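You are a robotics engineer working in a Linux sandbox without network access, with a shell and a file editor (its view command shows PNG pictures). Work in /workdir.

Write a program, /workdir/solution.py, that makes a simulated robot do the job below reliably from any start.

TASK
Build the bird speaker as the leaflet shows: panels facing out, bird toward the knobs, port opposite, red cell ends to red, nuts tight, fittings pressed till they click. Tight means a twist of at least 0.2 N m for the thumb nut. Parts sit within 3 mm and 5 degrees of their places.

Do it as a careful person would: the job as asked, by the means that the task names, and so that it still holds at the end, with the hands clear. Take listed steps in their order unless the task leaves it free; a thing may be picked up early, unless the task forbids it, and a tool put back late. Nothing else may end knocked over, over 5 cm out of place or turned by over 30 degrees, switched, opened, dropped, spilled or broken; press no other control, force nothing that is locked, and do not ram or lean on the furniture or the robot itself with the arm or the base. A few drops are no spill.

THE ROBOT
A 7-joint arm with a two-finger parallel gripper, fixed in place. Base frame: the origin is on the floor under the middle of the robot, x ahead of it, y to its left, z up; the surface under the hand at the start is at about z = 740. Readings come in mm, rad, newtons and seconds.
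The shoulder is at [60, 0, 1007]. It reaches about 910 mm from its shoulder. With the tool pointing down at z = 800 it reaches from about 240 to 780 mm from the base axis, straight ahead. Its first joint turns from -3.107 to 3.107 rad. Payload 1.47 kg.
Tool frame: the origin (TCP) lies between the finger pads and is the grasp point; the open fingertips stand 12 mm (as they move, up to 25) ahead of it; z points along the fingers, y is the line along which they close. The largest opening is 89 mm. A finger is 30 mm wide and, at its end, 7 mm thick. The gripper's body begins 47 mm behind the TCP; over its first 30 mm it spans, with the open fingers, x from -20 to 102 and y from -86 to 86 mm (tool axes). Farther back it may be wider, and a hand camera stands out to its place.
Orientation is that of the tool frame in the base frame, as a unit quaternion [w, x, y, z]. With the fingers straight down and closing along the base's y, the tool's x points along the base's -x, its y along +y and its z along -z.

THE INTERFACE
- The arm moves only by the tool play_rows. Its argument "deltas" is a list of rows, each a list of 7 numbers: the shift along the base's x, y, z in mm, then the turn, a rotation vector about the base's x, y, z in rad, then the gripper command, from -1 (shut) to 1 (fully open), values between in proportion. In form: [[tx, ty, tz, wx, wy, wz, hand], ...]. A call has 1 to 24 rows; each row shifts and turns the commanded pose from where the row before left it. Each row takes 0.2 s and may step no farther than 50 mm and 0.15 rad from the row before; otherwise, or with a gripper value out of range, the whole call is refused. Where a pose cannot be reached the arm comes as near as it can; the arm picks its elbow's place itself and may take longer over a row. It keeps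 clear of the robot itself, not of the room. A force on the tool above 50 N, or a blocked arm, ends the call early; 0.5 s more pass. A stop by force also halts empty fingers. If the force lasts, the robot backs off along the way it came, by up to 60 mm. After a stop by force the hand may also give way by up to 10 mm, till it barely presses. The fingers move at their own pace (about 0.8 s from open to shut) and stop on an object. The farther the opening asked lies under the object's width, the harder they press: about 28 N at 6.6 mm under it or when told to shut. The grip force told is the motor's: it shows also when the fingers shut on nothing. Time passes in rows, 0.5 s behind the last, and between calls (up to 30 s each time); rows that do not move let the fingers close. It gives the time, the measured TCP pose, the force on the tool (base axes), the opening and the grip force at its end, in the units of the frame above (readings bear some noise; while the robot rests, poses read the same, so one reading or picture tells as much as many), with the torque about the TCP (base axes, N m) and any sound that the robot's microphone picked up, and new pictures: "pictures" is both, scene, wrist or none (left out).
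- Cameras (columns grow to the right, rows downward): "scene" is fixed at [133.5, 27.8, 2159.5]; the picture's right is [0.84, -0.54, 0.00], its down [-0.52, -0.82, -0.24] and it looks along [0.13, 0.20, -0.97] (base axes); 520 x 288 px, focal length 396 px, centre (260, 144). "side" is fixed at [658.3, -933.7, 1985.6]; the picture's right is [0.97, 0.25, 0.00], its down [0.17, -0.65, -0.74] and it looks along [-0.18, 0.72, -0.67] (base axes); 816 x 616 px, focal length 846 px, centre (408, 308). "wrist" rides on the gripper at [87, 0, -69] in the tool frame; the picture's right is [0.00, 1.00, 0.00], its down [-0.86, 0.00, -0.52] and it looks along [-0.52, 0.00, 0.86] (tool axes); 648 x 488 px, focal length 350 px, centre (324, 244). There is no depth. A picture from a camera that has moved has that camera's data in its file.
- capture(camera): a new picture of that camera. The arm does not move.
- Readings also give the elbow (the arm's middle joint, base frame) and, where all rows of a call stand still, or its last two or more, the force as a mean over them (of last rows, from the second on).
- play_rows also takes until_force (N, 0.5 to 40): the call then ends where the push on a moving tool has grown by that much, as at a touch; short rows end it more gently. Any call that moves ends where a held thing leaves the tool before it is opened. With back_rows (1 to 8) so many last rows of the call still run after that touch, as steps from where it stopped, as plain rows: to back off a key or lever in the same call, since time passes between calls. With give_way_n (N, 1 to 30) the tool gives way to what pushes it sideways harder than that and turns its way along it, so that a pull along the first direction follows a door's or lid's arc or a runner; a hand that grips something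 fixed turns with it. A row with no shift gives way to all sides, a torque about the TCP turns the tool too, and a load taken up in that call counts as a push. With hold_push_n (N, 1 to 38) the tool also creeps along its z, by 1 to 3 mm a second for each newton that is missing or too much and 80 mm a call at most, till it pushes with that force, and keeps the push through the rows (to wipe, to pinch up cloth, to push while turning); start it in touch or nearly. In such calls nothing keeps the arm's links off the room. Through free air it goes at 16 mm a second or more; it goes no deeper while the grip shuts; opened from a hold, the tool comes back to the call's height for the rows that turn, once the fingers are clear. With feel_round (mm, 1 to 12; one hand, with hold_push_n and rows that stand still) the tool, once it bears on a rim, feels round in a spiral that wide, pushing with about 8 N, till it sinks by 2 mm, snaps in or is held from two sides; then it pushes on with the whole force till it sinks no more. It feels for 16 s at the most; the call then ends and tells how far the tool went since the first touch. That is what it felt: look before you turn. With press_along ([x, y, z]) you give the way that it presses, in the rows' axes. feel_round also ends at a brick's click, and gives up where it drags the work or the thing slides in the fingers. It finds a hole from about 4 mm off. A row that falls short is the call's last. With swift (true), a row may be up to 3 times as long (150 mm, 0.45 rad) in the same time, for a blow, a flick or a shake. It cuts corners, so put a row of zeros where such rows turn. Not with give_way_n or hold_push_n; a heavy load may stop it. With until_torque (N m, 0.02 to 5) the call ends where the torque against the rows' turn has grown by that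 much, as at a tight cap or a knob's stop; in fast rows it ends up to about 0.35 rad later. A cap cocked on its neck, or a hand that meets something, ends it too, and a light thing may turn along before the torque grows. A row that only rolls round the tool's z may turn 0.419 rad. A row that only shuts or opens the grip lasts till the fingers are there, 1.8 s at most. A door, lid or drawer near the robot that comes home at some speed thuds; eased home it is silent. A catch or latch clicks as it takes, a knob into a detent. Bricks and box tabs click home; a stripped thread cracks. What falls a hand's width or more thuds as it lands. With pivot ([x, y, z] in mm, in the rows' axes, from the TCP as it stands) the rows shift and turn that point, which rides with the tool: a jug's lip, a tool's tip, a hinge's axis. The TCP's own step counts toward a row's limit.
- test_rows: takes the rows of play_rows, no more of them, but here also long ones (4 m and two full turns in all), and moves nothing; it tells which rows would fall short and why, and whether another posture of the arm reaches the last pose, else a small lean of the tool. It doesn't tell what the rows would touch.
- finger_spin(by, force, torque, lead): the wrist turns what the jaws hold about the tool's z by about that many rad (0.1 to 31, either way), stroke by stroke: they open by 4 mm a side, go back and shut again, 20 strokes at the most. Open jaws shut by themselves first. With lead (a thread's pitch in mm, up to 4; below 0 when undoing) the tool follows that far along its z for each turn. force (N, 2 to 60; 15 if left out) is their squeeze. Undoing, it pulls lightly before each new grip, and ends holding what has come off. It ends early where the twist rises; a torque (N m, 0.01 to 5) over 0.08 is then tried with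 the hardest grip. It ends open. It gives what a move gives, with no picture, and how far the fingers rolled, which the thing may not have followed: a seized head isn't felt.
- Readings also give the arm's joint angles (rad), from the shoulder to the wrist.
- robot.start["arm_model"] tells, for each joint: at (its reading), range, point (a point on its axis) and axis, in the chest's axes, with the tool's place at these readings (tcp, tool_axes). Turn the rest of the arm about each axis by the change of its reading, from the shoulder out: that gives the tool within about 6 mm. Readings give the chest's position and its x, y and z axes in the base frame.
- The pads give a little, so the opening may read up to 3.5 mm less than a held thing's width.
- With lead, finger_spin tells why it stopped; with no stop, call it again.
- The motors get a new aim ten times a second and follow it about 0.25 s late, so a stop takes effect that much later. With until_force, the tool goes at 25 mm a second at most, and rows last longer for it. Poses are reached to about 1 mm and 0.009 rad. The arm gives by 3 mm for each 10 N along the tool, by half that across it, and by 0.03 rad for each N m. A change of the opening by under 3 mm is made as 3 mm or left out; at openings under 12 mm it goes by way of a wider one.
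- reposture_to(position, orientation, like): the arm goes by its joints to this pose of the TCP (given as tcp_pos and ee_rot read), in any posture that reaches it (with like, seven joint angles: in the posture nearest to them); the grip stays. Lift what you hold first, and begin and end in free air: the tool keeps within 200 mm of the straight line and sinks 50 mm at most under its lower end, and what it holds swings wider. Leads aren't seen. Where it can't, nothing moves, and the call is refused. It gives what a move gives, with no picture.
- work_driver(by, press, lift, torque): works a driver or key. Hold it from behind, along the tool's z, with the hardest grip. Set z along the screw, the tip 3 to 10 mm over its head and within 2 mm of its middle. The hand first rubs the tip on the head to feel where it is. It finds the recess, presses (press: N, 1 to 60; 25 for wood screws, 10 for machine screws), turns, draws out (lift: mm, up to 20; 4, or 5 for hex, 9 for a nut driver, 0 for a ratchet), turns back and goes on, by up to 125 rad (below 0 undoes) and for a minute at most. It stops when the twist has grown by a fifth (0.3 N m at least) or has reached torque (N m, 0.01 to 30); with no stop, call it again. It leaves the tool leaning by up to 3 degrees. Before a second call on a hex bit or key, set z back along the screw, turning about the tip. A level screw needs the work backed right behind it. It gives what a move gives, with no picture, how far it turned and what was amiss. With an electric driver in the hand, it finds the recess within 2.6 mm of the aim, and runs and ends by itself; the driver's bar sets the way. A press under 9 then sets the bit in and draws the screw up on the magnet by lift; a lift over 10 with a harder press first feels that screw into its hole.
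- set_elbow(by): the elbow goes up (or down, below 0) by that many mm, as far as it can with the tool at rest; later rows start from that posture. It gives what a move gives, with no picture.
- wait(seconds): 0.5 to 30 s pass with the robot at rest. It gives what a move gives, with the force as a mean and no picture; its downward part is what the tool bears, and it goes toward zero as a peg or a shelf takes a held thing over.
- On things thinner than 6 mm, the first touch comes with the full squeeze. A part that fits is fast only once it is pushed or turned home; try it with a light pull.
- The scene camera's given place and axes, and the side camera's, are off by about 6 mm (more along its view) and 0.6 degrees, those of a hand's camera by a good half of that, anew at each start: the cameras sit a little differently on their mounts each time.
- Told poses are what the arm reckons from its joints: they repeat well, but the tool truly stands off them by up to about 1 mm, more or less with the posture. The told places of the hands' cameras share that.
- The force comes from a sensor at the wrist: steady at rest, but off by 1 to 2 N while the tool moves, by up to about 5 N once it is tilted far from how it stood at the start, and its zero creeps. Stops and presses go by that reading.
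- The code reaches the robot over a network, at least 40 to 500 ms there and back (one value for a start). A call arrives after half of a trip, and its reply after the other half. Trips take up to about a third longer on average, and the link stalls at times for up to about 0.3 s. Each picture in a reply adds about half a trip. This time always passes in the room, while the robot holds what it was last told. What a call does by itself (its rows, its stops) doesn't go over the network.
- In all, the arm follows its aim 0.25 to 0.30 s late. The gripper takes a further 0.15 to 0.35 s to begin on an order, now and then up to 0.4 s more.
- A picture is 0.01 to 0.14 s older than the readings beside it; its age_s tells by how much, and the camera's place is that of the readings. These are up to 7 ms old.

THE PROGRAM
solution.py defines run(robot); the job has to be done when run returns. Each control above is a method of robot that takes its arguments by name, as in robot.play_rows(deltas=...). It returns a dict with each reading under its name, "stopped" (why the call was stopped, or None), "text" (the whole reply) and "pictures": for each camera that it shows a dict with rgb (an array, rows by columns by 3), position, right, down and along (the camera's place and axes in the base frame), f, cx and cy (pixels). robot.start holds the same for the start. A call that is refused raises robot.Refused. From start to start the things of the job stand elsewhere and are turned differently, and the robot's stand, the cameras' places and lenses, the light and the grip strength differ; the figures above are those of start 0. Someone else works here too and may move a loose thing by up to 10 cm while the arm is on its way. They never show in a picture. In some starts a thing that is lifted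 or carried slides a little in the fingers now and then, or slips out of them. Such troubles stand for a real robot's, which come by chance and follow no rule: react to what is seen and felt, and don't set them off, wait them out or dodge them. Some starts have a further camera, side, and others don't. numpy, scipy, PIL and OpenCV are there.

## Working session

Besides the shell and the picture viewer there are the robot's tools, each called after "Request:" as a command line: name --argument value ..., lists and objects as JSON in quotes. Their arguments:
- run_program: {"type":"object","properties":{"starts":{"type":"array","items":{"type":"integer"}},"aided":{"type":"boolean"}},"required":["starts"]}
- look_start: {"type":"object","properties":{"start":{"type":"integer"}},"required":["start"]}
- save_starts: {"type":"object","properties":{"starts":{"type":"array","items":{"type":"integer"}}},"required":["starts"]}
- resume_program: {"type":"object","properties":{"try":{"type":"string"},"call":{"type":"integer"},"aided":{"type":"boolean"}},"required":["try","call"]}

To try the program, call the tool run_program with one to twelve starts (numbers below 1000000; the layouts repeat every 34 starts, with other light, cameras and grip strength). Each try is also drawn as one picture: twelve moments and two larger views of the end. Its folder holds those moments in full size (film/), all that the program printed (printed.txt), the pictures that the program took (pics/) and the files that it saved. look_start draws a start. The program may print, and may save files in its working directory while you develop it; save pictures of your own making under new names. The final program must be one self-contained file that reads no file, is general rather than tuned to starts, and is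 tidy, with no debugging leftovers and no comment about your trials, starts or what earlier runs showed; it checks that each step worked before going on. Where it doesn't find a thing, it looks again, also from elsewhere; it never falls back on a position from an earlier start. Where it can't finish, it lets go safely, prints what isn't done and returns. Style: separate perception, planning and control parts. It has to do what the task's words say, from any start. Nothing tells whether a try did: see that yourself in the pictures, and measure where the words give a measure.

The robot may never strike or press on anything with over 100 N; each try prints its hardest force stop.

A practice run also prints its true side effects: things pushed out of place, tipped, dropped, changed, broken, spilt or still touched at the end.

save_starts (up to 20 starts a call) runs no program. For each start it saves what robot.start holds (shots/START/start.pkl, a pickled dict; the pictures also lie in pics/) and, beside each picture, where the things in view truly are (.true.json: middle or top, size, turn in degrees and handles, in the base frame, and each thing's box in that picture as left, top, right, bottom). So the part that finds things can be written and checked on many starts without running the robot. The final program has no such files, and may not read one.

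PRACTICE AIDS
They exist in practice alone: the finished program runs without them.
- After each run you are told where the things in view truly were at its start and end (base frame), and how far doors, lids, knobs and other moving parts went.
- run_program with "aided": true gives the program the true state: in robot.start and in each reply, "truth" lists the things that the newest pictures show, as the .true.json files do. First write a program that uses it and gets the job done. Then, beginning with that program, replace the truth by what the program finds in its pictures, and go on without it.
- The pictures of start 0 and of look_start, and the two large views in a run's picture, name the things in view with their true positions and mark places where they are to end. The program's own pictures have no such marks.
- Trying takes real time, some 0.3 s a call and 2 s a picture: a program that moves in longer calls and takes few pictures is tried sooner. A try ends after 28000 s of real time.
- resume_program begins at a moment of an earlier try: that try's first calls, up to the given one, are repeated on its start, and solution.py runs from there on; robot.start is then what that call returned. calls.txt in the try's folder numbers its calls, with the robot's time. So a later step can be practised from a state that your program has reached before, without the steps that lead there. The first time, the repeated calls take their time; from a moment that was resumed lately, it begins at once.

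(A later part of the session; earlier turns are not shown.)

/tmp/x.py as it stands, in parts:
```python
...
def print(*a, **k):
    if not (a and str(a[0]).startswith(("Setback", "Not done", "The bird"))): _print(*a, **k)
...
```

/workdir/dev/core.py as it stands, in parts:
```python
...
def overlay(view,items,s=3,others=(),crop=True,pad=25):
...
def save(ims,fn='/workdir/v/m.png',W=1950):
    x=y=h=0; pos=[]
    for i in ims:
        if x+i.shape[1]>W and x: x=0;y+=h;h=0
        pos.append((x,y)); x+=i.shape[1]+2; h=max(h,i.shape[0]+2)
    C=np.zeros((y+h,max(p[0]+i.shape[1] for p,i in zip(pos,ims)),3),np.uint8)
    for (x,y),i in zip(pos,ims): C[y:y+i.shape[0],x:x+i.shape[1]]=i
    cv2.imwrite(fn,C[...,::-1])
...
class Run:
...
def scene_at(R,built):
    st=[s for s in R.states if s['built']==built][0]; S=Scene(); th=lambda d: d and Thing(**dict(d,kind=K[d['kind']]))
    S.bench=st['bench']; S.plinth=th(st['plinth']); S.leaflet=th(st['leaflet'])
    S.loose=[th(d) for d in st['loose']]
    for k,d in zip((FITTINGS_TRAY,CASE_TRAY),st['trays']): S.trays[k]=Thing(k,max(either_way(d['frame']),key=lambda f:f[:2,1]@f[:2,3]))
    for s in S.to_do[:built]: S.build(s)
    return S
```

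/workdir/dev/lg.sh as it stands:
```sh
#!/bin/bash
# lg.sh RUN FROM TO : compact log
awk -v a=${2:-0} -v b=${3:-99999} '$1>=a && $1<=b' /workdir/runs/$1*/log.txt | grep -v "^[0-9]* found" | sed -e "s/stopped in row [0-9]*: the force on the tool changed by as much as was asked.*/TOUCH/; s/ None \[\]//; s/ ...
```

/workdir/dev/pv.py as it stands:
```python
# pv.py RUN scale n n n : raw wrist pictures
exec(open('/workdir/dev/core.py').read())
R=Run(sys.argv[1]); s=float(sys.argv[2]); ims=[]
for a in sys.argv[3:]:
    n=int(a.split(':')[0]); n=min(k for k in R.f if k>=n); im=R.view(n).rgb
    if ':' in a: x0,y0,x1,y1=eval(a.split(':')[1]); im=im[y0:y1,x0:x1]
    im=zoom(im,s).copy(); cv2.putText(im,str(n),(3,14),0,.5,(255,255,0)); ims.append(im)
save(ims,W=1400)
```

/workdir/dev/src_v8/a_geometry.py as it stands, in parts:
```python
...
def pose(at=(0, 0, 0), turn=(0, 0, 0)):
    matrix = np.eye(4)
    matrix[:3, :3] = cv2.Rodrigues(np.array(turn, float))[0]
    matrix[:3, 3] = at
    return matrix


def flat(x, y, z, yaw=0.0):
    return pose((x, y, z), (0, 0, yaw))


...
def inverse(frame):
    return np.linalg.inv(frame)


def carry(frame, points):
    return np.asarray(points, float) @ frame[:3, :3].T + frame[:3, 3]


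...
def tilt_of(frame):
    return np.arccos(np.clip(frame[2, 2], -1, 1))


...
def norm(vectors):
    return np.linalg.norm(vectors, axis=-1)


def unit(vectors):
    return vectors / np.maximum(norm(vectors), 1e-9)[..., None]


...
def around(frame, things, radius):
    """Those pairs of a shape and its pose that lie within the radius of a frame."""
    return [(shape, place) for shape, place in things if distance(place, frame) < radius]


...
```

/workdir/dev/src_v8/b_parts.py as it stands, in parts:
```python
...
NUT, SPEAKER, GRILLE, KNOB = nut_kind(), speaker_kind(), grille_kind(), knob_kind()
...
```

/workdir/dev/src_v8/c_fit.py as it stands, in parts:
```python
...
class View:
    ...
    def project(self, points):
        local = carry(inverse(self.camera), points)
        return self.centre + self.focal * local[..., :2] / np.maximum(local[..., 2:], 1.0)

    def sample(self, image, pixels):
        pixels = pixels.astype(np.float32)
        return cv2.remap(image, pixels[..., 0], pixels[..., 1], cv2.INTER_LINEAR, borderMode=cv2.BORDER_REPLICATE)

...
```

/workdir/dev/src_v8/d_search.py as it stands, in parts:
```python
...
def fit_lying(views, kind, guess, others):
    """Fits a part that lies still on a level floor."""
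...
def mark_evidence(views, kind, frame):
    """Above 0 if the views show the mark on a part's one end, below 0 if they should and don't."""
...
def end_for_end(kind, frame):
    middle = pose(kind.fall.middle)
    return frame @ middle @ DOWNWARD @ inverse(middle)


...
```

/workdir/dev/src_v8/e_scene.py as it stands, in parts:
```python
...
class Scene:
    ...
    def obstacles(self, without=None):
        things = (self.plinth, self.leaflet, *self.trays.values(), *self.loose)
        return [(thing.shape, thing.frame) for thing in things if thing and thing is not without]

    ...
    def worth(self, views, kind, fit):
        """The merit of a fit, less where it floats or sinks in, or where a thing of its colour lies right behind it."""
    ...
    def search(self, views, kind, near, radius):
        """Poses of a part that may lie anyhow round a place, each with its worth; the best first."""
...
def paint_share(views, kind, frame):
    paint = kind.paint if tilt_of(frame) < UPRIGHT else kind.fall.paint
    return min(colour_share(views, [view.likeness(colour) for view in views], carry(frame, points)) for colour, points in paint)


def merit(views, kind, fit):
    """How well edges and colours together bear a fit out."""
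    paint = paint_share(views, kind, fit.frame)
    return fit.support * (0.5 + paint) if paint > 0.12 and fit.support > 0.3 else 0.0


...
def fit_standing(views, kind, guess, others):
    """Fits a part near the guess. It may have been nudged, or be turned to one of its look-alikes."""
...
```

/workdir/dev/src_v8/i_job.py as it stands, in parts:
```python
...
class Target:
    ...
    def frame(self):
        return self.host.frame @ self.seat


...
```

```bash
cd /workdir; cat src/d_search.py; sed -n 1,200p src/c_fit.py
```

```text
# =============================================================================
# Perception: finding things
# =============================================================================

PLAIN_BACK = 0.022  # a panel's back shows less relief than this
UPRIGHT = 0.3       # a part that leans less is taken as it stands


def halo(points, width):
    """Points that ring the given ones round, at their top and at their foot."""
    angle = spaced(24)
    spokes = np.c_[np.cos(angle), np.sin(angle)]
    hull = cv2.convexHull((points[:, None, :2] + width * spokes).reshape(-1, 2).astype(np.float32))[:, 0]
    hull = np.vstack([hull, hull[:1]])
    run = np.r_[0, np.cumsum(norm(np.diff(hull, axis=0)))]
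    ring = np.column_stack([np.interp(angle / (2 * np.pi) * run[-1], run, line) for line in hull.T])
    return np.vstack([np.c_[ring, np.full(len(ring), z)] for z in (points[:, 2].max(), points[:, 2].min())])


def colour_share(views, maps, points):
    """How well sets of points show a colour, over all the views that see them."""
    found, seen = 0.0, 0.1 * points.shape[-2]
    for view, likeness in zip(views, maps):
        values = view.lookup(np.dstack([likeness * view.clear, view.clear]), points).sum(axis=-2)
        found, seen = found + values[..., 0], seen + values[..., 1]
    return found / seen


def colour_guesses(views, kind, rest, near, radius):
    """Poses at which the kind, resting so, has its colours and its surroundings don't; the best first."""
    size = norm(carry(rest, kind.shape.skin)[:, :2]).max()
    step = np.clip(size / 14, 3, 10)
    paint = [([view.likeness(colour) for view in views], carry(rest, points)) for colour, points in kind.paint]
    anchor = paint[0][1][0] * (1, 1, 0)
    ticks = np.arange(-radius, radius, step)
    grid = np.stack(np.meshgrid(ticks, ticks, [0.0]), -1).reshape(-1, 3)
    grid = grid[norm(grid) < radius] + (near[0], near[1], 0) + anchor
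    grid = grid[colour_share(views, paint[0][0], (grid + paint[0][1][0] - anchor)[:, None]) > 0.3]
    repeats = kind.symmetry * kind.guises if abs(rest[2, 2]) > 0.99 else 1
    yaws = np.arange(0, 2 * np.pi / repeats, step / size) if repeats else [0.0]
    ring = halo(carry(rest, kind.shape.skin), 1.5 * step)
    guesses = []
    for yaw in yaws:
        turn = flat(0, 0, 0, yaw)
        origins = grid - carry(turn, anchor)
        origins = origins[colour_share(views, paint[0][0], origins[:, None] + carry(turn, paint[0][1][1::5])) > 0.4]
        inside = [colour_share(views, maps, origins[:, None] + carry(turn, points)) for maps, points in paint]
        outside = colour_share(views, paint[0][0], origins[:, None] + carry(turn, ring))
        scores = np.prod(inside, axis=0) ** (1 / len(paint)) - 0.8 * outside
        guesses.append(np.c_[scores, origins[:, :2], np.full(len(scores), yaw)])
    guesses = np.vstack(guesses)
    guesses = guesses[guesses[:, 0] > 0.2]
    while len(guesses):
        score, x, y, yaw = guesses[np.argmax(guesses[:, 0])]
        yield score, flat(x, y, 0, yaw) @ rest
        guesses = guesses[norm(guesses[:, 1:3] - (x, y)) > 0.7 * size]


def edge_share(views, shape, frame, others, shifts=np.zeros((1, 3)), expected=0):
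    """How well the shape's edge points, or the expected number of them, meet edges in the views; for each of the shifts."""
    met, count = np.zeros(len(shifts)), 0
    for view in views:
        points, tangents = visible_edges(view, shape, frame, others)
        stride, count = 1 + len(points) // 150, count + len(points)
        points, tangents = points[::stride], tangents[::stride]
        right, down = edge_normals(view, frame, points, tangents)[2].T
        grain = view.lookup(view.grain, shifts[:, None] + carry(frame, points))
        met += stride * (grain[..., 0] @ (right ** 2 - down ** 2) + grain[..., 1] @ (2 * right * down))
    return met / (max(count, expected) + 5)


def edge_guesses(views, shape, frames, others, radius=12.0, step=2.0):
    """Poses near those of a series at which the shape's edges show; the best first."""
    ticks = np.arange(-radius, radius + 0.1, step)
    shifts = np.stack(np.meshgrid(ticks, ticks, [0.0]), -1).reshape(-1, 3)
    shares = np.array([edge_share(views, shape, frame, others, shifts) for frame in frames])
    best = shares.max(axis=1)
    peaks = np.flatnonzero((best >= np.roll(best, 1)) & (best >= np.roll(best, -1)))
    return [shifted(frames[peak], shifts[np.argmax(shares[peak])]) for peak in peaks[np.argsort(-best[peaks])]]


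def fit_resting(views, kind, guess, others, shift, turn):
    """Fits a thing that rests as in the guess, but may be off by so much."""
    spread = [shift, shift, 0.3, kind.leans[0] + 1e-4, kind.leans[1] + 1e-4, turn if kind.symmetry else 1e-4]
    return fit_shape(views, kind.shape, guess, spread, others, reach=max(0.7 * shift, 3))


def guise_shares(views, kind, frame, others):
    """How well each of the look-alike turns of a thing agrees with the views."""
    return np.array([edge_share(views, kind.telltale, frame @ flat(0, 0, 0, yaw), others)[0] for yaw in spaced(kind.guises)])


def overlaps(shape, frame, others):
    return any(np.mean(other.gap_to(carry(inverse(place) @ frame, shape.skin)) < 0.5) > 0.2
               for other, place in around(frame, others, 300))


def find(views, kind, rest, near, radius, count=1, others=()):
    """Up to so many things of a kind within the radius, each with its certainty; the most certain first."""
    found = []
    for score, guess in itertools.islice(colour_guesses(views, kind, rest, near, radius), count + 3):
        if overlaps(kind.shape, guess, others):
            continue
        close = around(guess, others, 250)
        starts = edge_guesses(views, kind.shape, turns(guess, spaced(48)), close)[:2] if kind.guises > 1 else [guess]
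        fit = max((fit_resting(views, kind, start, close, 5 + kind.radius / 20, 0.1) for start in starts),
                  key=lambda fit: fit.support)
        if kind.guises > 1:
            yaw = spaced(kind.guises)[np.argmax(guise_shares(views, kind, fit.frame, close))]
            fit = fit_resting(views, kind, fit.frame @ flat(0, 0, 0, yaw), close, 1.0, 0.03)
        found.append((score * fit.support, fit.frame))
    chosen = []
    for certainty, frame in sorted(found, key=lambda entry: -entry[0]):
        if not overlaps(kind.shape, frame, [(kind.shape, place) for _, place in chosen]):
            chosen.append((certainty, frame))
    return chosen[:count]


def reach_for(views, frame, shift):
    """How many pixels to search for edges that may be off by so many mm."""
    return max(0.7 * shift * np.mean([view.focal / distance(view.camera, frame) for view in views]), 3)


def fit_loose(views, kind, guess, others, shift=2.0, turn=0.04):
    """Fits a part that may lie anyhow."""
    return fit_shape(views, kind.shape, guess, [shift] * 3 + [turn] * 3, others, reach_for(views, guess, shift), pose(kind.fall.middle))


def fit_lying(views, kind, guess, others):
    """Fits a part that lies still on a level floor."""
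    pivot = inverse(guess) @ pose(carry(guess, kind.fall.middle))
    for shift, turn in ((6, 0.2), (2, 0.05)):
        fit = fit_shape(views, kind.shape, guess, [shift, shift, 0.4, 0.02, 0.02, turn], others, reach_for(views, guess, shift), pivot)
        guess = fit.frame
    return fit


def polish(views, kind, fit, others):
    """Starts anew from poses round a fit, whose edges may have caught on the wrong ones."""
    middle = pose(kind.fall.middle)
    nudges = [nudge for way in (X, Y, Z, -X, -Y, -Z) for nudge in (pose(3.5 * way), pose(turn=0.14 * way))]
    nudges += about(Z, *spaced(kind.guises)[1:])
    for _ in range(4):
        fits = [fit_loose(views, kind, fit.frame @ middle @ nudge @ inverse(middle), others, 3, 0.12) for nudge in nudges]
        best = max(fits, key=lambda fit: fit.support)
        if best.support < fit.support + 0.01:
            break
        fit = best
    return fit


def mark_evidence(views, kind, frame):
    """Above 0 if the views show the mark on a part's one end, below 0 if they should and don't."""
    if kind.fall.mark is None:
        return 0.0
    *sets, least = kind.fall.mark
    evidence = []
    for view in views:
        eye = carry(inverse(frame), view.eye)
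        if abs(unit(eye)[2]) > 0.3 and not kind.shape.hides(eye, sets[0][:1], 0).any() and view.sees(carry(frame, sets[0])).all():
            first, second = (view.sample(view.tones, view.project(carry(frame, points))[None])[0].mean(axis=0) for points in sets)
            evidence.append(norm(first - second) - least)
    return np.mean(evidence) if evidence else 0.0


def end_for_end(kind, frame):
    middle = pose(kind.fall.middle)
    return frame @ middle @ DOWNWARD @ inverse(middle)


def levelled(kind, frame):
    """A round part's pose, turned about its own axis so that its y lies level."""
    if kind is CELL:
        return frame @ pose(turn=-np.arctan2(frame[2, 1], frame[2, 2]) * X)
    if kind.symmetry or abs(frame[2, 2]) > np.cos(UPRIGHT):
        return frame
    return frame @ flat(0, 0, 0, np.arctan2(-frame[2, 1], -frame[2, 0]))


def fallen_guesses(views, kind, ways, floors, near, radius, others):
    """Poses at which a part shows its colours, lying in one of these ways; the best first."""
    anyhow, guesses = replace(kind, paint=kind.fall.paint, guises=1), []
    for turn, floor in itertools.product(ways, floors):
        found = itertools.islice(colour_guesses(views, anyhow, kind.lying(turn, floor), near, radius), 8)
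        guesses += itertools.islice((entry for entry in found if not overlaps(kind.shape, entry[1], others)), 2)
    return [guess for _, guess in sorted(guesses, key=lambda entry: -entry[0])]


def fit_fallen(views, kind, guess, others):
    close = around(guess, others, 350)
    fit = fit_loose(views, kind, fit_loose(views, kind, guess, close, 6, 0.25).frame, close, 3, 0.12)
    if kind.fall.mark:
        frame = max(fit.frame, end_for_end(kind, fit.frame), key=lambda frame: mark_evidence(views, kind, frame))
        fit = fit_loose(views, kind, frame, close)
    return fit


def relief_of(view, frame, shift=(0, 0)):
    """The lightness round the middle of a panel's face, by angle and radius."""
    radius, angle = np.meshgrid(np.arange(4.0, 35, 2), spaced(96))
    disc = np.dstack([shift[0] + radius * np.cos(angle), np.full(radius.shape, -5.5), shift[1] + 47 + radius * np.sin(angle)])
    return np.log(view.sample(view.smooth, view.project(carry(frame, disc))).mean(axis=2) + 8)


def read_panel(view, frame):
    """How much relief the near side of a panel shows, and which one it is."""
    readings = []
    for shift in itertools.product(range(-4, 5), range(-8, 9)):
        light = relief_of(view, frame, shift)
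        waves = np.square(np.abs(np.fft.rfft(light[:, 4:], axis=0)) / len(light)).mean(axis=1)
        readings.append((np.sqrt(waves[3:].sum()), np.median(light[:, 11:]) - np.median(light[:, :7]),
                         (waves[8] + waves[16]) / waves[3:].sum()))
    relief, dark_middle, eightfold = np.transpose(readings)
    note("panel", relief.min(), dark_middle.max(), eightfold.max())
    if dark_middle.max() > 0.5:
        return dark_middle.max(), "port"
    return relief.min(), "rosette" if eightfold.max() > 0.27 else "bird"


def carving(view, frame):
    """Where a panel's face shows edges, as a picture at one pixel to the millimetre."""
    x, z = np.meshgrid(np.arange(-42.0, 43), np.arange(5.0, 90))
    light = np.log(view.sample(view.smooth, view.project(carry(frame, np.dstack([x, np.full(x.shape, -8.0), z])))).mean(axis=2) + 8)
    return cv2.GaussianBlur(np.sqrt(np.hypot(*np.gradient(light))), (0, 0), 1.5)


def same_carving(first, second):
    return cv2.matchTemplate(first, second[6:-6, 6:-6], cv2.TM_CCOEFF_NORMED).max()

# =============================================================================
# Perception: fitting shapes to pictures
# =============================================================================


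def camera_pose(picture):
    told = np.eye(4)
    told[:3] = np.column_stack([picture[key] for key in ("right", "down", "along", "position")])
    return pose(told[:3, 3], turn_of(told))


class View:
    """One picture of the hand's camera. The mount is the correction to the camera's told pose."""

    def __init__(self, picture, opening, mount):
        self.smooth = cv2.GaussianBlur(picture["rgb"].astype(np.float32), (0, 0), 0.7)
        self.size = np.array(self.smooth.shape[1::-1])
        self.focal = picture["f"]
        self.centre = np.array([picture["cx"], picture["cy"]]) - 0.5
        self.told = camera_pose(picture)
        self.tool = self.told @ inverse(CAMERA)
        self.opening = opening
        self.mount = mount
        self.carried = []       # shapes that ride with the tool and hide the bench, with their poses in it
        self.likenesses = {}

    @property
    def camera(self):
        return self.told @ self.mount

    @property
    def eye(self):
        return self.camera[:3, 3]

    def project(self, points):
        local = carry(inverse(self.camera), points)
        return self.centre + self.focal * local[..., :2] / np.maximum(local[..., 2:], 1.0)

    def sample(self, image, pixels):
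        pixels = pixels.astype(np.float32)
        return cv2.remap(image, pixels[..., 0], pixels[..., 1], cv2.INTER_LINEAR, borderMode=cv2.BORDER_REPLICATE)

    def lookup(self, image, points):
        pixels = np.clip(self.project(points) + 0.5, 0, self.size - 1).astype(int)
        return image[pixels[..., 1], pixels[..., 0]]

    def covered(self, shape, frame):
        """The pixels that a thing takes up."""
        mask = np.zeros(self.size[::-1], np.uint8)
        for piece in shape.pieces:
            pixels = np.clip(self.project(carry(frame, piece)), -5000, 5000)
            cv2.fillConvexPoly(mask, cv2.convexHull(np.round(pixels).astype(np.int32)), 1)
        return cv2.dilate(mask, np.ones((3, 3), np.uint8)) > 0

    def clear(self):
        """The pixels that show neither the fingers, nor what they carry, nor the picture's border."""
        clear = np.pad(np.ones(self.size[::-1] - 10, bool), 5)
        for shape, held in [(finger_shape(round(self.opening)), np.eye(4)), *self.carried]:
            clear &= ~self.covered(shape, self.tool @ held)
        return clear

    def sees(self, points, others=()):
        """Which points lie in the picture, hidden neither by the fingers nor by the other things."""
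        seen = self.lookup(self.clear, points)
        for shape, frame in others:
            back = inverse(frame)
            seen[seen] = ~shape.hides(carry(back, self.eye), carry(back, points[seen]), 0.8)
        return seen

    def tones(self):
        """Each pixel's colour against the bench's wood, which takes out exposure and colour cast."""
        logs = np.log(self.smooth + 8)
        tones = np.dstack([logs[..., 0], logs[..., 0] - logs[..., 1], logs[..., 1] - logs[..., 2]])
        lit = tones[::4, ::4][tones[::4, ::4, 0] > 4.6]
        wood = np.array([5.2, 0.23, 0.31])
        for width in (0.1, 0.07, 0.05, 0.04):
            alike = lit[norm(lit[:, 1:] - wood[1:]) < width]
            if len(alike) > 200:
                wood = np.median(alike, axis=0)
        return tones - wood.astype(np.float32)

    def grain(self):
        """Each pixel's edge strength, 0 to 1, as a vector at twice the angle of the edge's normal."""
        scale = 8 * np.sqrt(self.smooth.mean(axis=2, keepdims=True) + 20)
        right, down = (cv2.Sobel(self.smooth, cv2.CV_32F, *order) / scale for order in ((1, 0), (0, 1)))
        doubled = np.dstack([(right ** 2 - down ** 2).sum(axis=2), (2 * right * down).sum(axis=2)])
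        return cv2.GaussianBlur(doubled / (norm(doubled)[..., None] + 0.2), (0, 0), 1.0)

    def likeness(self, colour):
        """How well each pixel has the colour, 0 to 1."""
        if colour not in self.likenesses:
            misses = [np.maximum(np.abs(self.tones - spans.mean(axis=1)) - np.ptp(spans, axis=1) / 2, 0)
                      for spans in np.float32(COLOURS[colour])]
            self.likenesses[colour] = np.max([np.exp(-np.square(miss) @ np.float32([70, 800, 500])) for miss in misses], axis=0)
        return self.likenesses[colour]


def visible_edges(view, shape, frame, others):
    """The shape's edge points and directions that the view shows, in the shape's own frame."""
    eye = carry(inverse(frame), view.eye)
    points, tangents = shape.edges_from(eye)
    rays = unit(points - eye)
    keep = ~shape.hides(eye, points, -0.15) & (norm(np.cross(rays, tangents)) > 0.25)
    keep[keep] = ~shape.hides(eye, points[keep] - 50 * rays[keep], 1.0)     # edges that merge with nearer ones
    keep[keep] = view.sees(carry(frame, points[keep]), others)
    return points[keep], tangents[keep]


def edge_normals(view, frame, points, tangents):
    pixels = view.project(carry(frame, points))
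    along = unit(view.project(carry(frame, points + 0.1 * tangents)) - pixels)
    return pixels, along, along[:, ::-1] * (1, -1)


def match_edges(view, frame, points, tangents, reach):
    """Looks across each edge for a step in colour. Gives its offset in pixels and its strength, 0 to 1."""
    pixels, along, across = edge_normals(view, frame, points, tangents)
    span = np.ceil(2.2 * reach) + 1.5
    offsets = np.arange(-span, span + 0.1, 0.5)
    lines = pixels[:, None] + offsets[None, :, None] * across[:, None]
    colour = sum(view.sample(view.smooth, lines + k * along[:, None]) for k in (-1.5, 0, 1.5)) / 3
    step = norm(colour[:, 2:] - colour[:, :-2]) / np.sqrt(colour[:, 1:-1].mean(axis=2) + 20)
    left, middle, right = step[:, :-2], step[:, 1:-1], step[:, 2:]
    strength = np.where((middle > left) & (middle >= right), middle ** 2 / (middle ** 2 + 0.6 ** 2), 0)
    offset = offsets[2:-2] + 0.25 * (right - left) / np.maximum(2 * middle - left - right, 1e-6)
    offset = np.where(strength > 0, offset, 0)
    best = np.argmax(strength * np.sqrt(middle) * np.exp(-0.5 * (offset / reach) ** 2), axis=1)
    rows = np.arange(len(points))
    return offset[rows, best], strength[rows, best], across


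def edge_equations(view, frame, points, tangents, reach):
    """For each edge point: how far off it is in the picture, how surely so, and how that
    changes with a twist of the frame (six numbers) and of the camera (six more)."""
    offsets, strengths, across = match_edges(view, frame, points, tangents, reach)
    to_camera = inverse(view.camera) @ frame
    local = carry(to_camera, points)
    slope = np.c_[across, -(across * local[:, :2]).sum(axis=1) / local[:, 2]] * (view.focal / local[:, 2:])
    in_frame = slope @ to_camera[:3, :3]
    return np.c_[offsets, strengths, in_frame, np.cross(points, in_frame), -slope, -np.cross(local, slope)]


def robust_step(equations, spread, moved, reach):
    """The twist that best meets the equations, with little regard for stray edges."""
    offsets, strengths, rows = equations[:, 0], equations[:, 1], equations[:, 2:2 + len(spread)]
    prior, change = 1 / np.square(spread), np.zeros(len(spread))
    for _ in range(3):
        weights = 0.5 * strengths / (1 + ((offsets - rows @ change) / (0.8 * reach)) ** 2) ** 2
        change = np.linalg.solve(rows.T @ (rows * weights[:, None]) + np.diag(prior),
                                 rows.T @ (weights * offsets) - prior * moved)
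    return change


def narrowing(reach):
    return np.r_[np.geomspace(max(reach, 0.8), 0.8, 8), 0.8, 0.8]


@dataclass
class Fit:
    frame: np.ndarray
    support: float      # the share of the visible edges that the pictures confirm


def fit_shape(views, shape, guess, spread, others=(), reach=3.0, pivot=np.eye(4)):
    """Moves the shape till its edges lie on those in the views.

    spread tells how far the guess may be off, as a twist about the pivot, a frame on the shape."""
    frame, back = guess @ pivot, inverse(pivot)
    for turn, scale in enumerate(narrowing(reach)):
        if turn % 4 == 0:
            edges = [(view, *visible_edges(view, shape, frame @ back, others)) for view in views]
            edges = [(view, carry(back, points), tangents @ back[:3, :3].T) for view, points, tangents in edges if len(points)]
        if not edges:
            return Fit(guess, 0.0)
        equations = np.vstack([edge_equations(view, frame, points, tangents, scale) for view, points, tangents in edges])
        change = robust_step(equations, spread, twist_of(inverse(guess @ pivot) @ frame), scale)
        frame = frame @ pose(change[:3], change[3:])
    return Fit(frame @ back, np.sum(equations[:, 1] * np.exp(-0.5 * (equations[:, 0] / 0.9) ** 2)) / (len(equations) + 5))


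def fit_mount(views, shape, guess, reach):
    """Corrects the camera's mount, which the views share, by the fingertips and by a level thing in view."""
    frame, mount = guess, views[0].mount
    for scale in narrowing(reach):
        equations = []
        for view in views:
            points, tangents = visible_edges(view, shape, frame, ())
            if len(points):
                equations.append(edge_equations(view, frame, points, tangents, scale))
            fingers = edge_equations(view, view.tool, *fingertip_edges(view.opening), 2 * scale)
            equations.append(fingers * np.r_[0.5, 8, [0] * 6, [0.5] * 6])
        change = robust_step(np.vstack(equations), np.array([8, 8, 3, 1e-4, 1e-4, 0.05, 4, 4, 4, 0.015, 0.015, 0.015]),
                             np.r_[twist_of(inverse(guess) @ frame), twist_of(mount)], scale)
        frame = frame @ pose(change[:3], change[3:6])
        mount[:] = mount @ pose(change[6:9], change[9:])
    return frame
```

```bash
cd /workdir; cat > /tmp/k.py <<'E'
exec(open('/workdir/dev/core.py').read())
R=Run('049_start76'); S=scene_at(R,19)
S.loose=[t for t in S.loose if t.kind is not KNOB]
print(sorted(k for k in R.f if 596<k<640))
def ev(views,kind,frame):
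    *sets,least=kind.fall.mark; out=[]
    for view in views:
        eye=carry(inverse(frame),view.eye)
        a,b=(view.sample(view.tones, view.project(carry(frame,p))[None])[0].mean(axis=0) for p in sets)
        out.append((round(unit(eye)[2],2),round(float(norm(a-b)),2)))
    return out
for ns,near in (([598,599,600],(626,104,746)),([604,605,606,599],(650,168,753))):
    V=[R.view(min(k for k in R.f if k>=n)) for n in ns]
    near=np.array(near,float)
    others=around(pose(near),S.obstacles(),400)
    up=fit_standing(V,KNOB,flat(650.5,167.8,S.bench+6),others)
    dn=fit_lying(V,KNOB,end_for_end(KNOB,up.frame),others)
    for n,f in (('up',up),('dn',dn)):
        print(n,f.frame[:3,3],round(f.support,2),round(merit(V,KNOB,f),2),round(paint_share(V,KNOB,f.frame),2),mark_evidence(V,KNOB,f.frame),ev(V,KNOB,f.frame),S.worth(V,KNOB,f))
    print([(round(w,2),round(np.degrees(tilt_of(f)))) for w,f in S.search(V,KNOB,near,160 if len(V)==3 else 21)])
print(S.bench)
save([overlay(v,[(KNOB.shape,f.frame)],5) for f in (up,dn) for v in V],W=1100)
E
python3 /tmp/k.py; grep -h "^60[0-7] " runs/049_start76/replies.txt | tail -1 | cut -c1-2500
```

```text
[598, 599, 600, 602, 604, 606, 607, 620, 624, 625, 626, 627, 629, 631, 633, 634, 638, 639]
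up [650.306 167.909 746.443] 0.67 0.99 0.97 0.0 [(np.float64(0.98), 0.02), (np.float64(0.89), 0.13), (np.float64(0.87), 0.16)] 0.9876251972509128
dn [650.181 167.654 762.835] 0.74 1.09 0.97 -0.28694892 [(np.float64(-0.98), 0.01), (np.float64(-0.88), 0.02), (np.float64(-0.87), 0.01)] 0.991041536141495
[(np.float64(1.08), 180), (np.float64(1.08), 180), (np.float64(1.07), 0), (np.float64(1.02), 4), (np.float64(1.02), 4), (np.float64(1.02), 3), (np.float64(1.02), 3), (np.float64(1.01), 4), (np.float64(1.01), 4), (np.float64(1.0), 180), (np.float64(1.0), 180), (np.float64(0.99), 1), (np.float64(0.99), 0), (np.float64(0.99), 1), (np.float64(0.99), 1), (np.float64(0.98), 1), (np.float64(0.66), 90), (np.float64(0.62), 0), (np.float64(0.62), 105), (np.float64(0.6), 90), (np.float64(0.59), 90), (np.float64(0.58), 180), (np.float64(0.58), 180), (np.float64(0.58), 75), (np.float64(0.58), 90), (np.float64(0.56), 71), (np.float64(0.55), 57), (np.float64(0.54), 0), (np.float64(0.52), 90), (np.float64(0.51), 90), (np.float64(0.5), 180), (np.float64(0.5), 180), (np.float64(0.49), 90), (np.float64(0.41), 90)]
up [650.775 167.822 746.193] 0.61 0.9 0.98 0.0 [(np.float64(0.92), 0.04), (np.float64(0.92), 0.02), (np.float64(0.92), 0.02), (np.float64(0.88), 0.13)] 0.8958341542966427
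dn [650.819 167.732 761.614] 0.73 1.08 0.98 -0.27889842 [(np.float64(-0.9), 0.02), (np.float64(-0.91), 0.02), (np.float64(-0.91), 0.02), (np.float64(-0.87), 0.02)] 0.9795775820742125
[(np.float64(1.07), 179), (np.float64(1.07), 179), (np.float64(0.99), 179), (np.float64(0.99), 179), (np.float64(0.99), 179), (np.float64(0.99), 179), (np.float64(0.97), 0), (np.float64(0.9), 1), (np.float64(0.9), 1), (np.float64(0.89), 0), (np.float64(0.89), 1), (np.float64(0.89), 1), (np.float64(0.89), 1), (np.float64(0.47), 30), (np.float64(0.45), 82), (np.float64(0.41), 70), (np.float64(0.41), 75), (np.float64(0.0), 66), (np.float64(-0.02), 90), (np.float64(-0.02), 90), (np.float64(-0.02), 29), (np.float64(-0.07), 63), (np.float64(-0.1), 90), (np.float64(-0.1), 90)]
740.3980707387266
607 play_rows {'pictures': 'wrist'} 16 rows [ 27.79   0.62 -18.19   0.02   0.13   0.36] hand -0.14 -> t: 1932.0 | tcp_pos: [652.0, 167.3, 811.8] | ee_rot: [-0.004, 0.997, 0.049, -0.066] | force: [0.4, 0.8, 0.2] | moment: [-0.11, 0.05, 0.02] | width: 38.1 | grip_force: 0.0 | joint angles: [0.016, 0.792, 0.354, 1.368, -0.232, 1.154, 0.297] | elbow: [303.0, 22.1, 1177.8] | joints allow a turn about the tool's z of: [3.142, -3.665] | chest position: [-0.2, 0.1, 1007.1] | chest axes: [[1.0, 0.0, 0.0], [0.0, 1.0, 0.0], [0.0, 0.0, 1.0]] [('speaker p', 395.0, 421.0, 809.0, -158.0, 0), ('corner po', 331.0, 431.0, 809.0, -68.0, 0), ('corner po', 476.0, 369.0, 809.0, 112.0, 0), ('corner po', 372.0, 327.0, 809.0, 21.0, 0), ('corner po', 435.0, 473.0, 809.0, -158.0, 0), ('bird pane', 382.0, 455.0, 811.0, -158.0, 0), ('port pane', 425.0, 346.0, 811.0, 22.0, 0), ('rosette p', 458.0, 422.0, 811.0, 112.0, 0), ('rosette p', 350.0, 378.0, 811.0, -68.0, 0), ('top board', 404.0, 399.0, 864.0, 22.0, 0), ('small lou', 404.0, 399.0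, 859.0, -13.0, 0), ('brass gri', 404.0, 399.0, 876.0, 76.0, 0), ('amplifier', 389.0, 434.0, 790.0, -159.0, 0), ('battery c', 415.0, 372.0, 776.0, -159.0, 1), ('wooden kn', 650.0, 168.0, 754.0, -49.0, 0), ('battery c', 403.0, 400.0, 776.0, -159.0, 9)]
```

View /workdir/v/m.png

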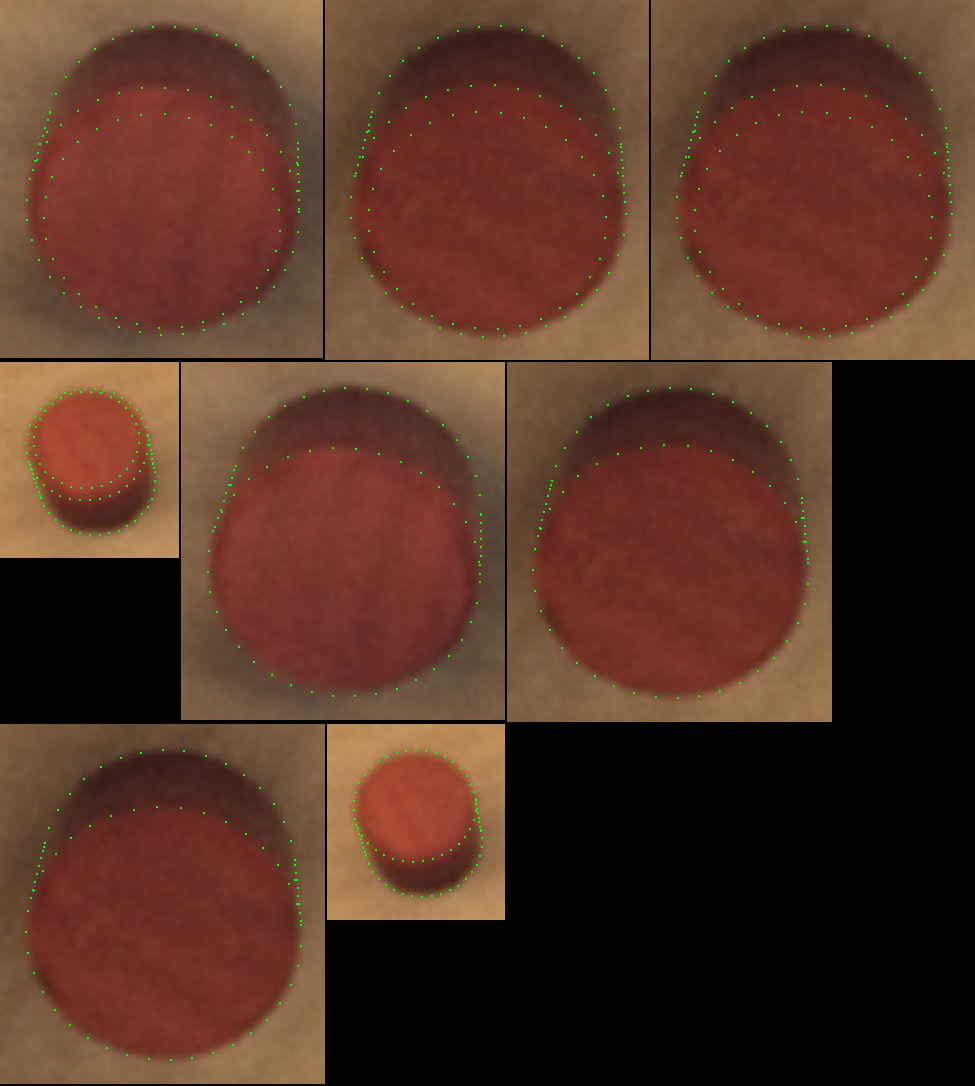

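```bash
cd /workdir; W=170 dev/lg.sh 049_start68 480 510;  W=170 dev/lg.sh 049_start68 575 700; python3 dev/pv.py 049_start68 0.7 491 498 600 615 618 625
```

```text
480 spin 0.02 True [ 0.86 0.08 30.2 ] 38.10 the twist at the wrist rose to the torque asked for
481 plinth 0.60 [0.1 0.5 0.2 | 0 0 1]
481 seated 0.60 0.91 [-0.2 -0.0 0.7 | 3 0 -0]
481 ===== 16 loudspeaker t 1652.30
481 plan 1.96 0.00 0.00 0.00
482 spot 0.77 0.81 [-0.6 1.1 0.1 | -0 0 0]
486 grip 52.90 28.00 [ 0.4 -0.4 0.4] [0.5 -0.1 0.1 | -2 2 1]
488 SETBACK the arm was stopped: stopped in row 9: the held thing left the tool; the commanded pose is now the measured one None
492 search loudspeaker 1.12 [721.8 76.7 744.1] 179.01
492 search loudspeaker 1.06 [721.9 76.7 744.8] 177.98
492 spot 0.72 0.85 [-0.8 -0.0 -0.0 | 0 -0 -0]
492 spot 0.67 0.96 [-0.3 0.6 0.1 | -0 -0 0]
498 search loudspeaker 0.99 [722. 77.4 743.7] 178.99
498 search loudspeaker 0.92 [722. 77.4 743.7] 178.98
498 prise 8.00 None
498 prise inf None
498 SETBACK the fallen loudspeaker cannot be taken up [721.95 77.44 743.68]
502 search loudspeaker 1.10 [721.7 77.3 743.8] 179.20
502 search loudspeaker 1.02 [721.7 77.3 743.8] 179.12
502 spot 0.70 0.91 [-0.0 0.9 -0.1 | -0 -0 -0]
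502 spot 0.71 0.97 [0.6 0.6 0.1 | -0 0 0]
508 search loudspeaker 1.00 [722.1 77.5 744. ] 178.95
508 search loudspeaker 0.93 [722.1 77.5 744. ] 178.88
508 prise 8.00 None
508 prise inf None
508 SETBACK the fallen loudspeaker cannot be taken up [722.07 77.52 743.97]
580 search loudspeaker 1.01 [722.1 77.4 744.1] 179.25
580 search loudspeaker 0.94 [722.1 77.4 744.1] 179.25
580 prise 8.00 None
580 prise inf None
580 SETBACK the fallen loudspeaker cannot be taken up [722.07 77.38 744.11]
586 search loudspeaker 1.14 [722. 77. 743.7] 179.60
586 search loudspeaker 1.06 [722. 77. 743.7] 179.56
586 spot 0.73 0.93 [0.1 -0.1 0.1 | -0 -0 0]
586 spot 0.72 0.95 [-0.0 -0.1 0.1 | -0 -0 -0]
592 search loudspeaker 1.00 [722. 77.5 743.8] 178.75
592 search loudspeaker 0.92 [722. 77.5 743.8] 178.75
592 prise 8.00 None
592 plan 16.82 3.85 0.00 3.14
593 spot 0.66 0.89 [-0.2 0.3 0.6 | 7 29 -0]
597 grip 52.90 27.40 [-0.6 -0.6 0.1] [0.5 -0.1 -0.5 | 2 -2 1]
600 held 0.59 [-0.7 0.1 0.8 | -0 2 -0]
603 laid [-0.5 -0.1 6.2 | -1 -1 -1] [-0.3 0.3 1.4]
608 search loudspeaker 1.15 [ 97.9 553.8 749.3] 179.95
608 search loudspeaker 1.08 [ 98. 553.8 749.1] 179.76
615 search loudspeaker 0.98 [ 97.9 554. 749.7] 179.54
615 search loudspeaker 0.91 [ 97.9 554. 749.8] 179.47
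615 prise 8.00 None
615 plan 3.54 2.10 0.00 2.36
617 spot 0.68 0.89 [0.1 -0.2 0.5 | -9 6 0]
619 SETBACK something is in the way of the loudspeaker [ 97.93 553.6 781.2 ]
626 spot 0.73 0.96 [-0.2 0.2 -0.4 | 9 -4 -0]
626 prise 8.00 None
626 plan 3.79 1.80 0.00 2.36
628 spot 0.69 0.87 [1.1 -0.1 0.5 | 3 -24 -0]
630 SETBACK something is in the way of the loudspeaker [ 96.99 553.75 781.08]
```

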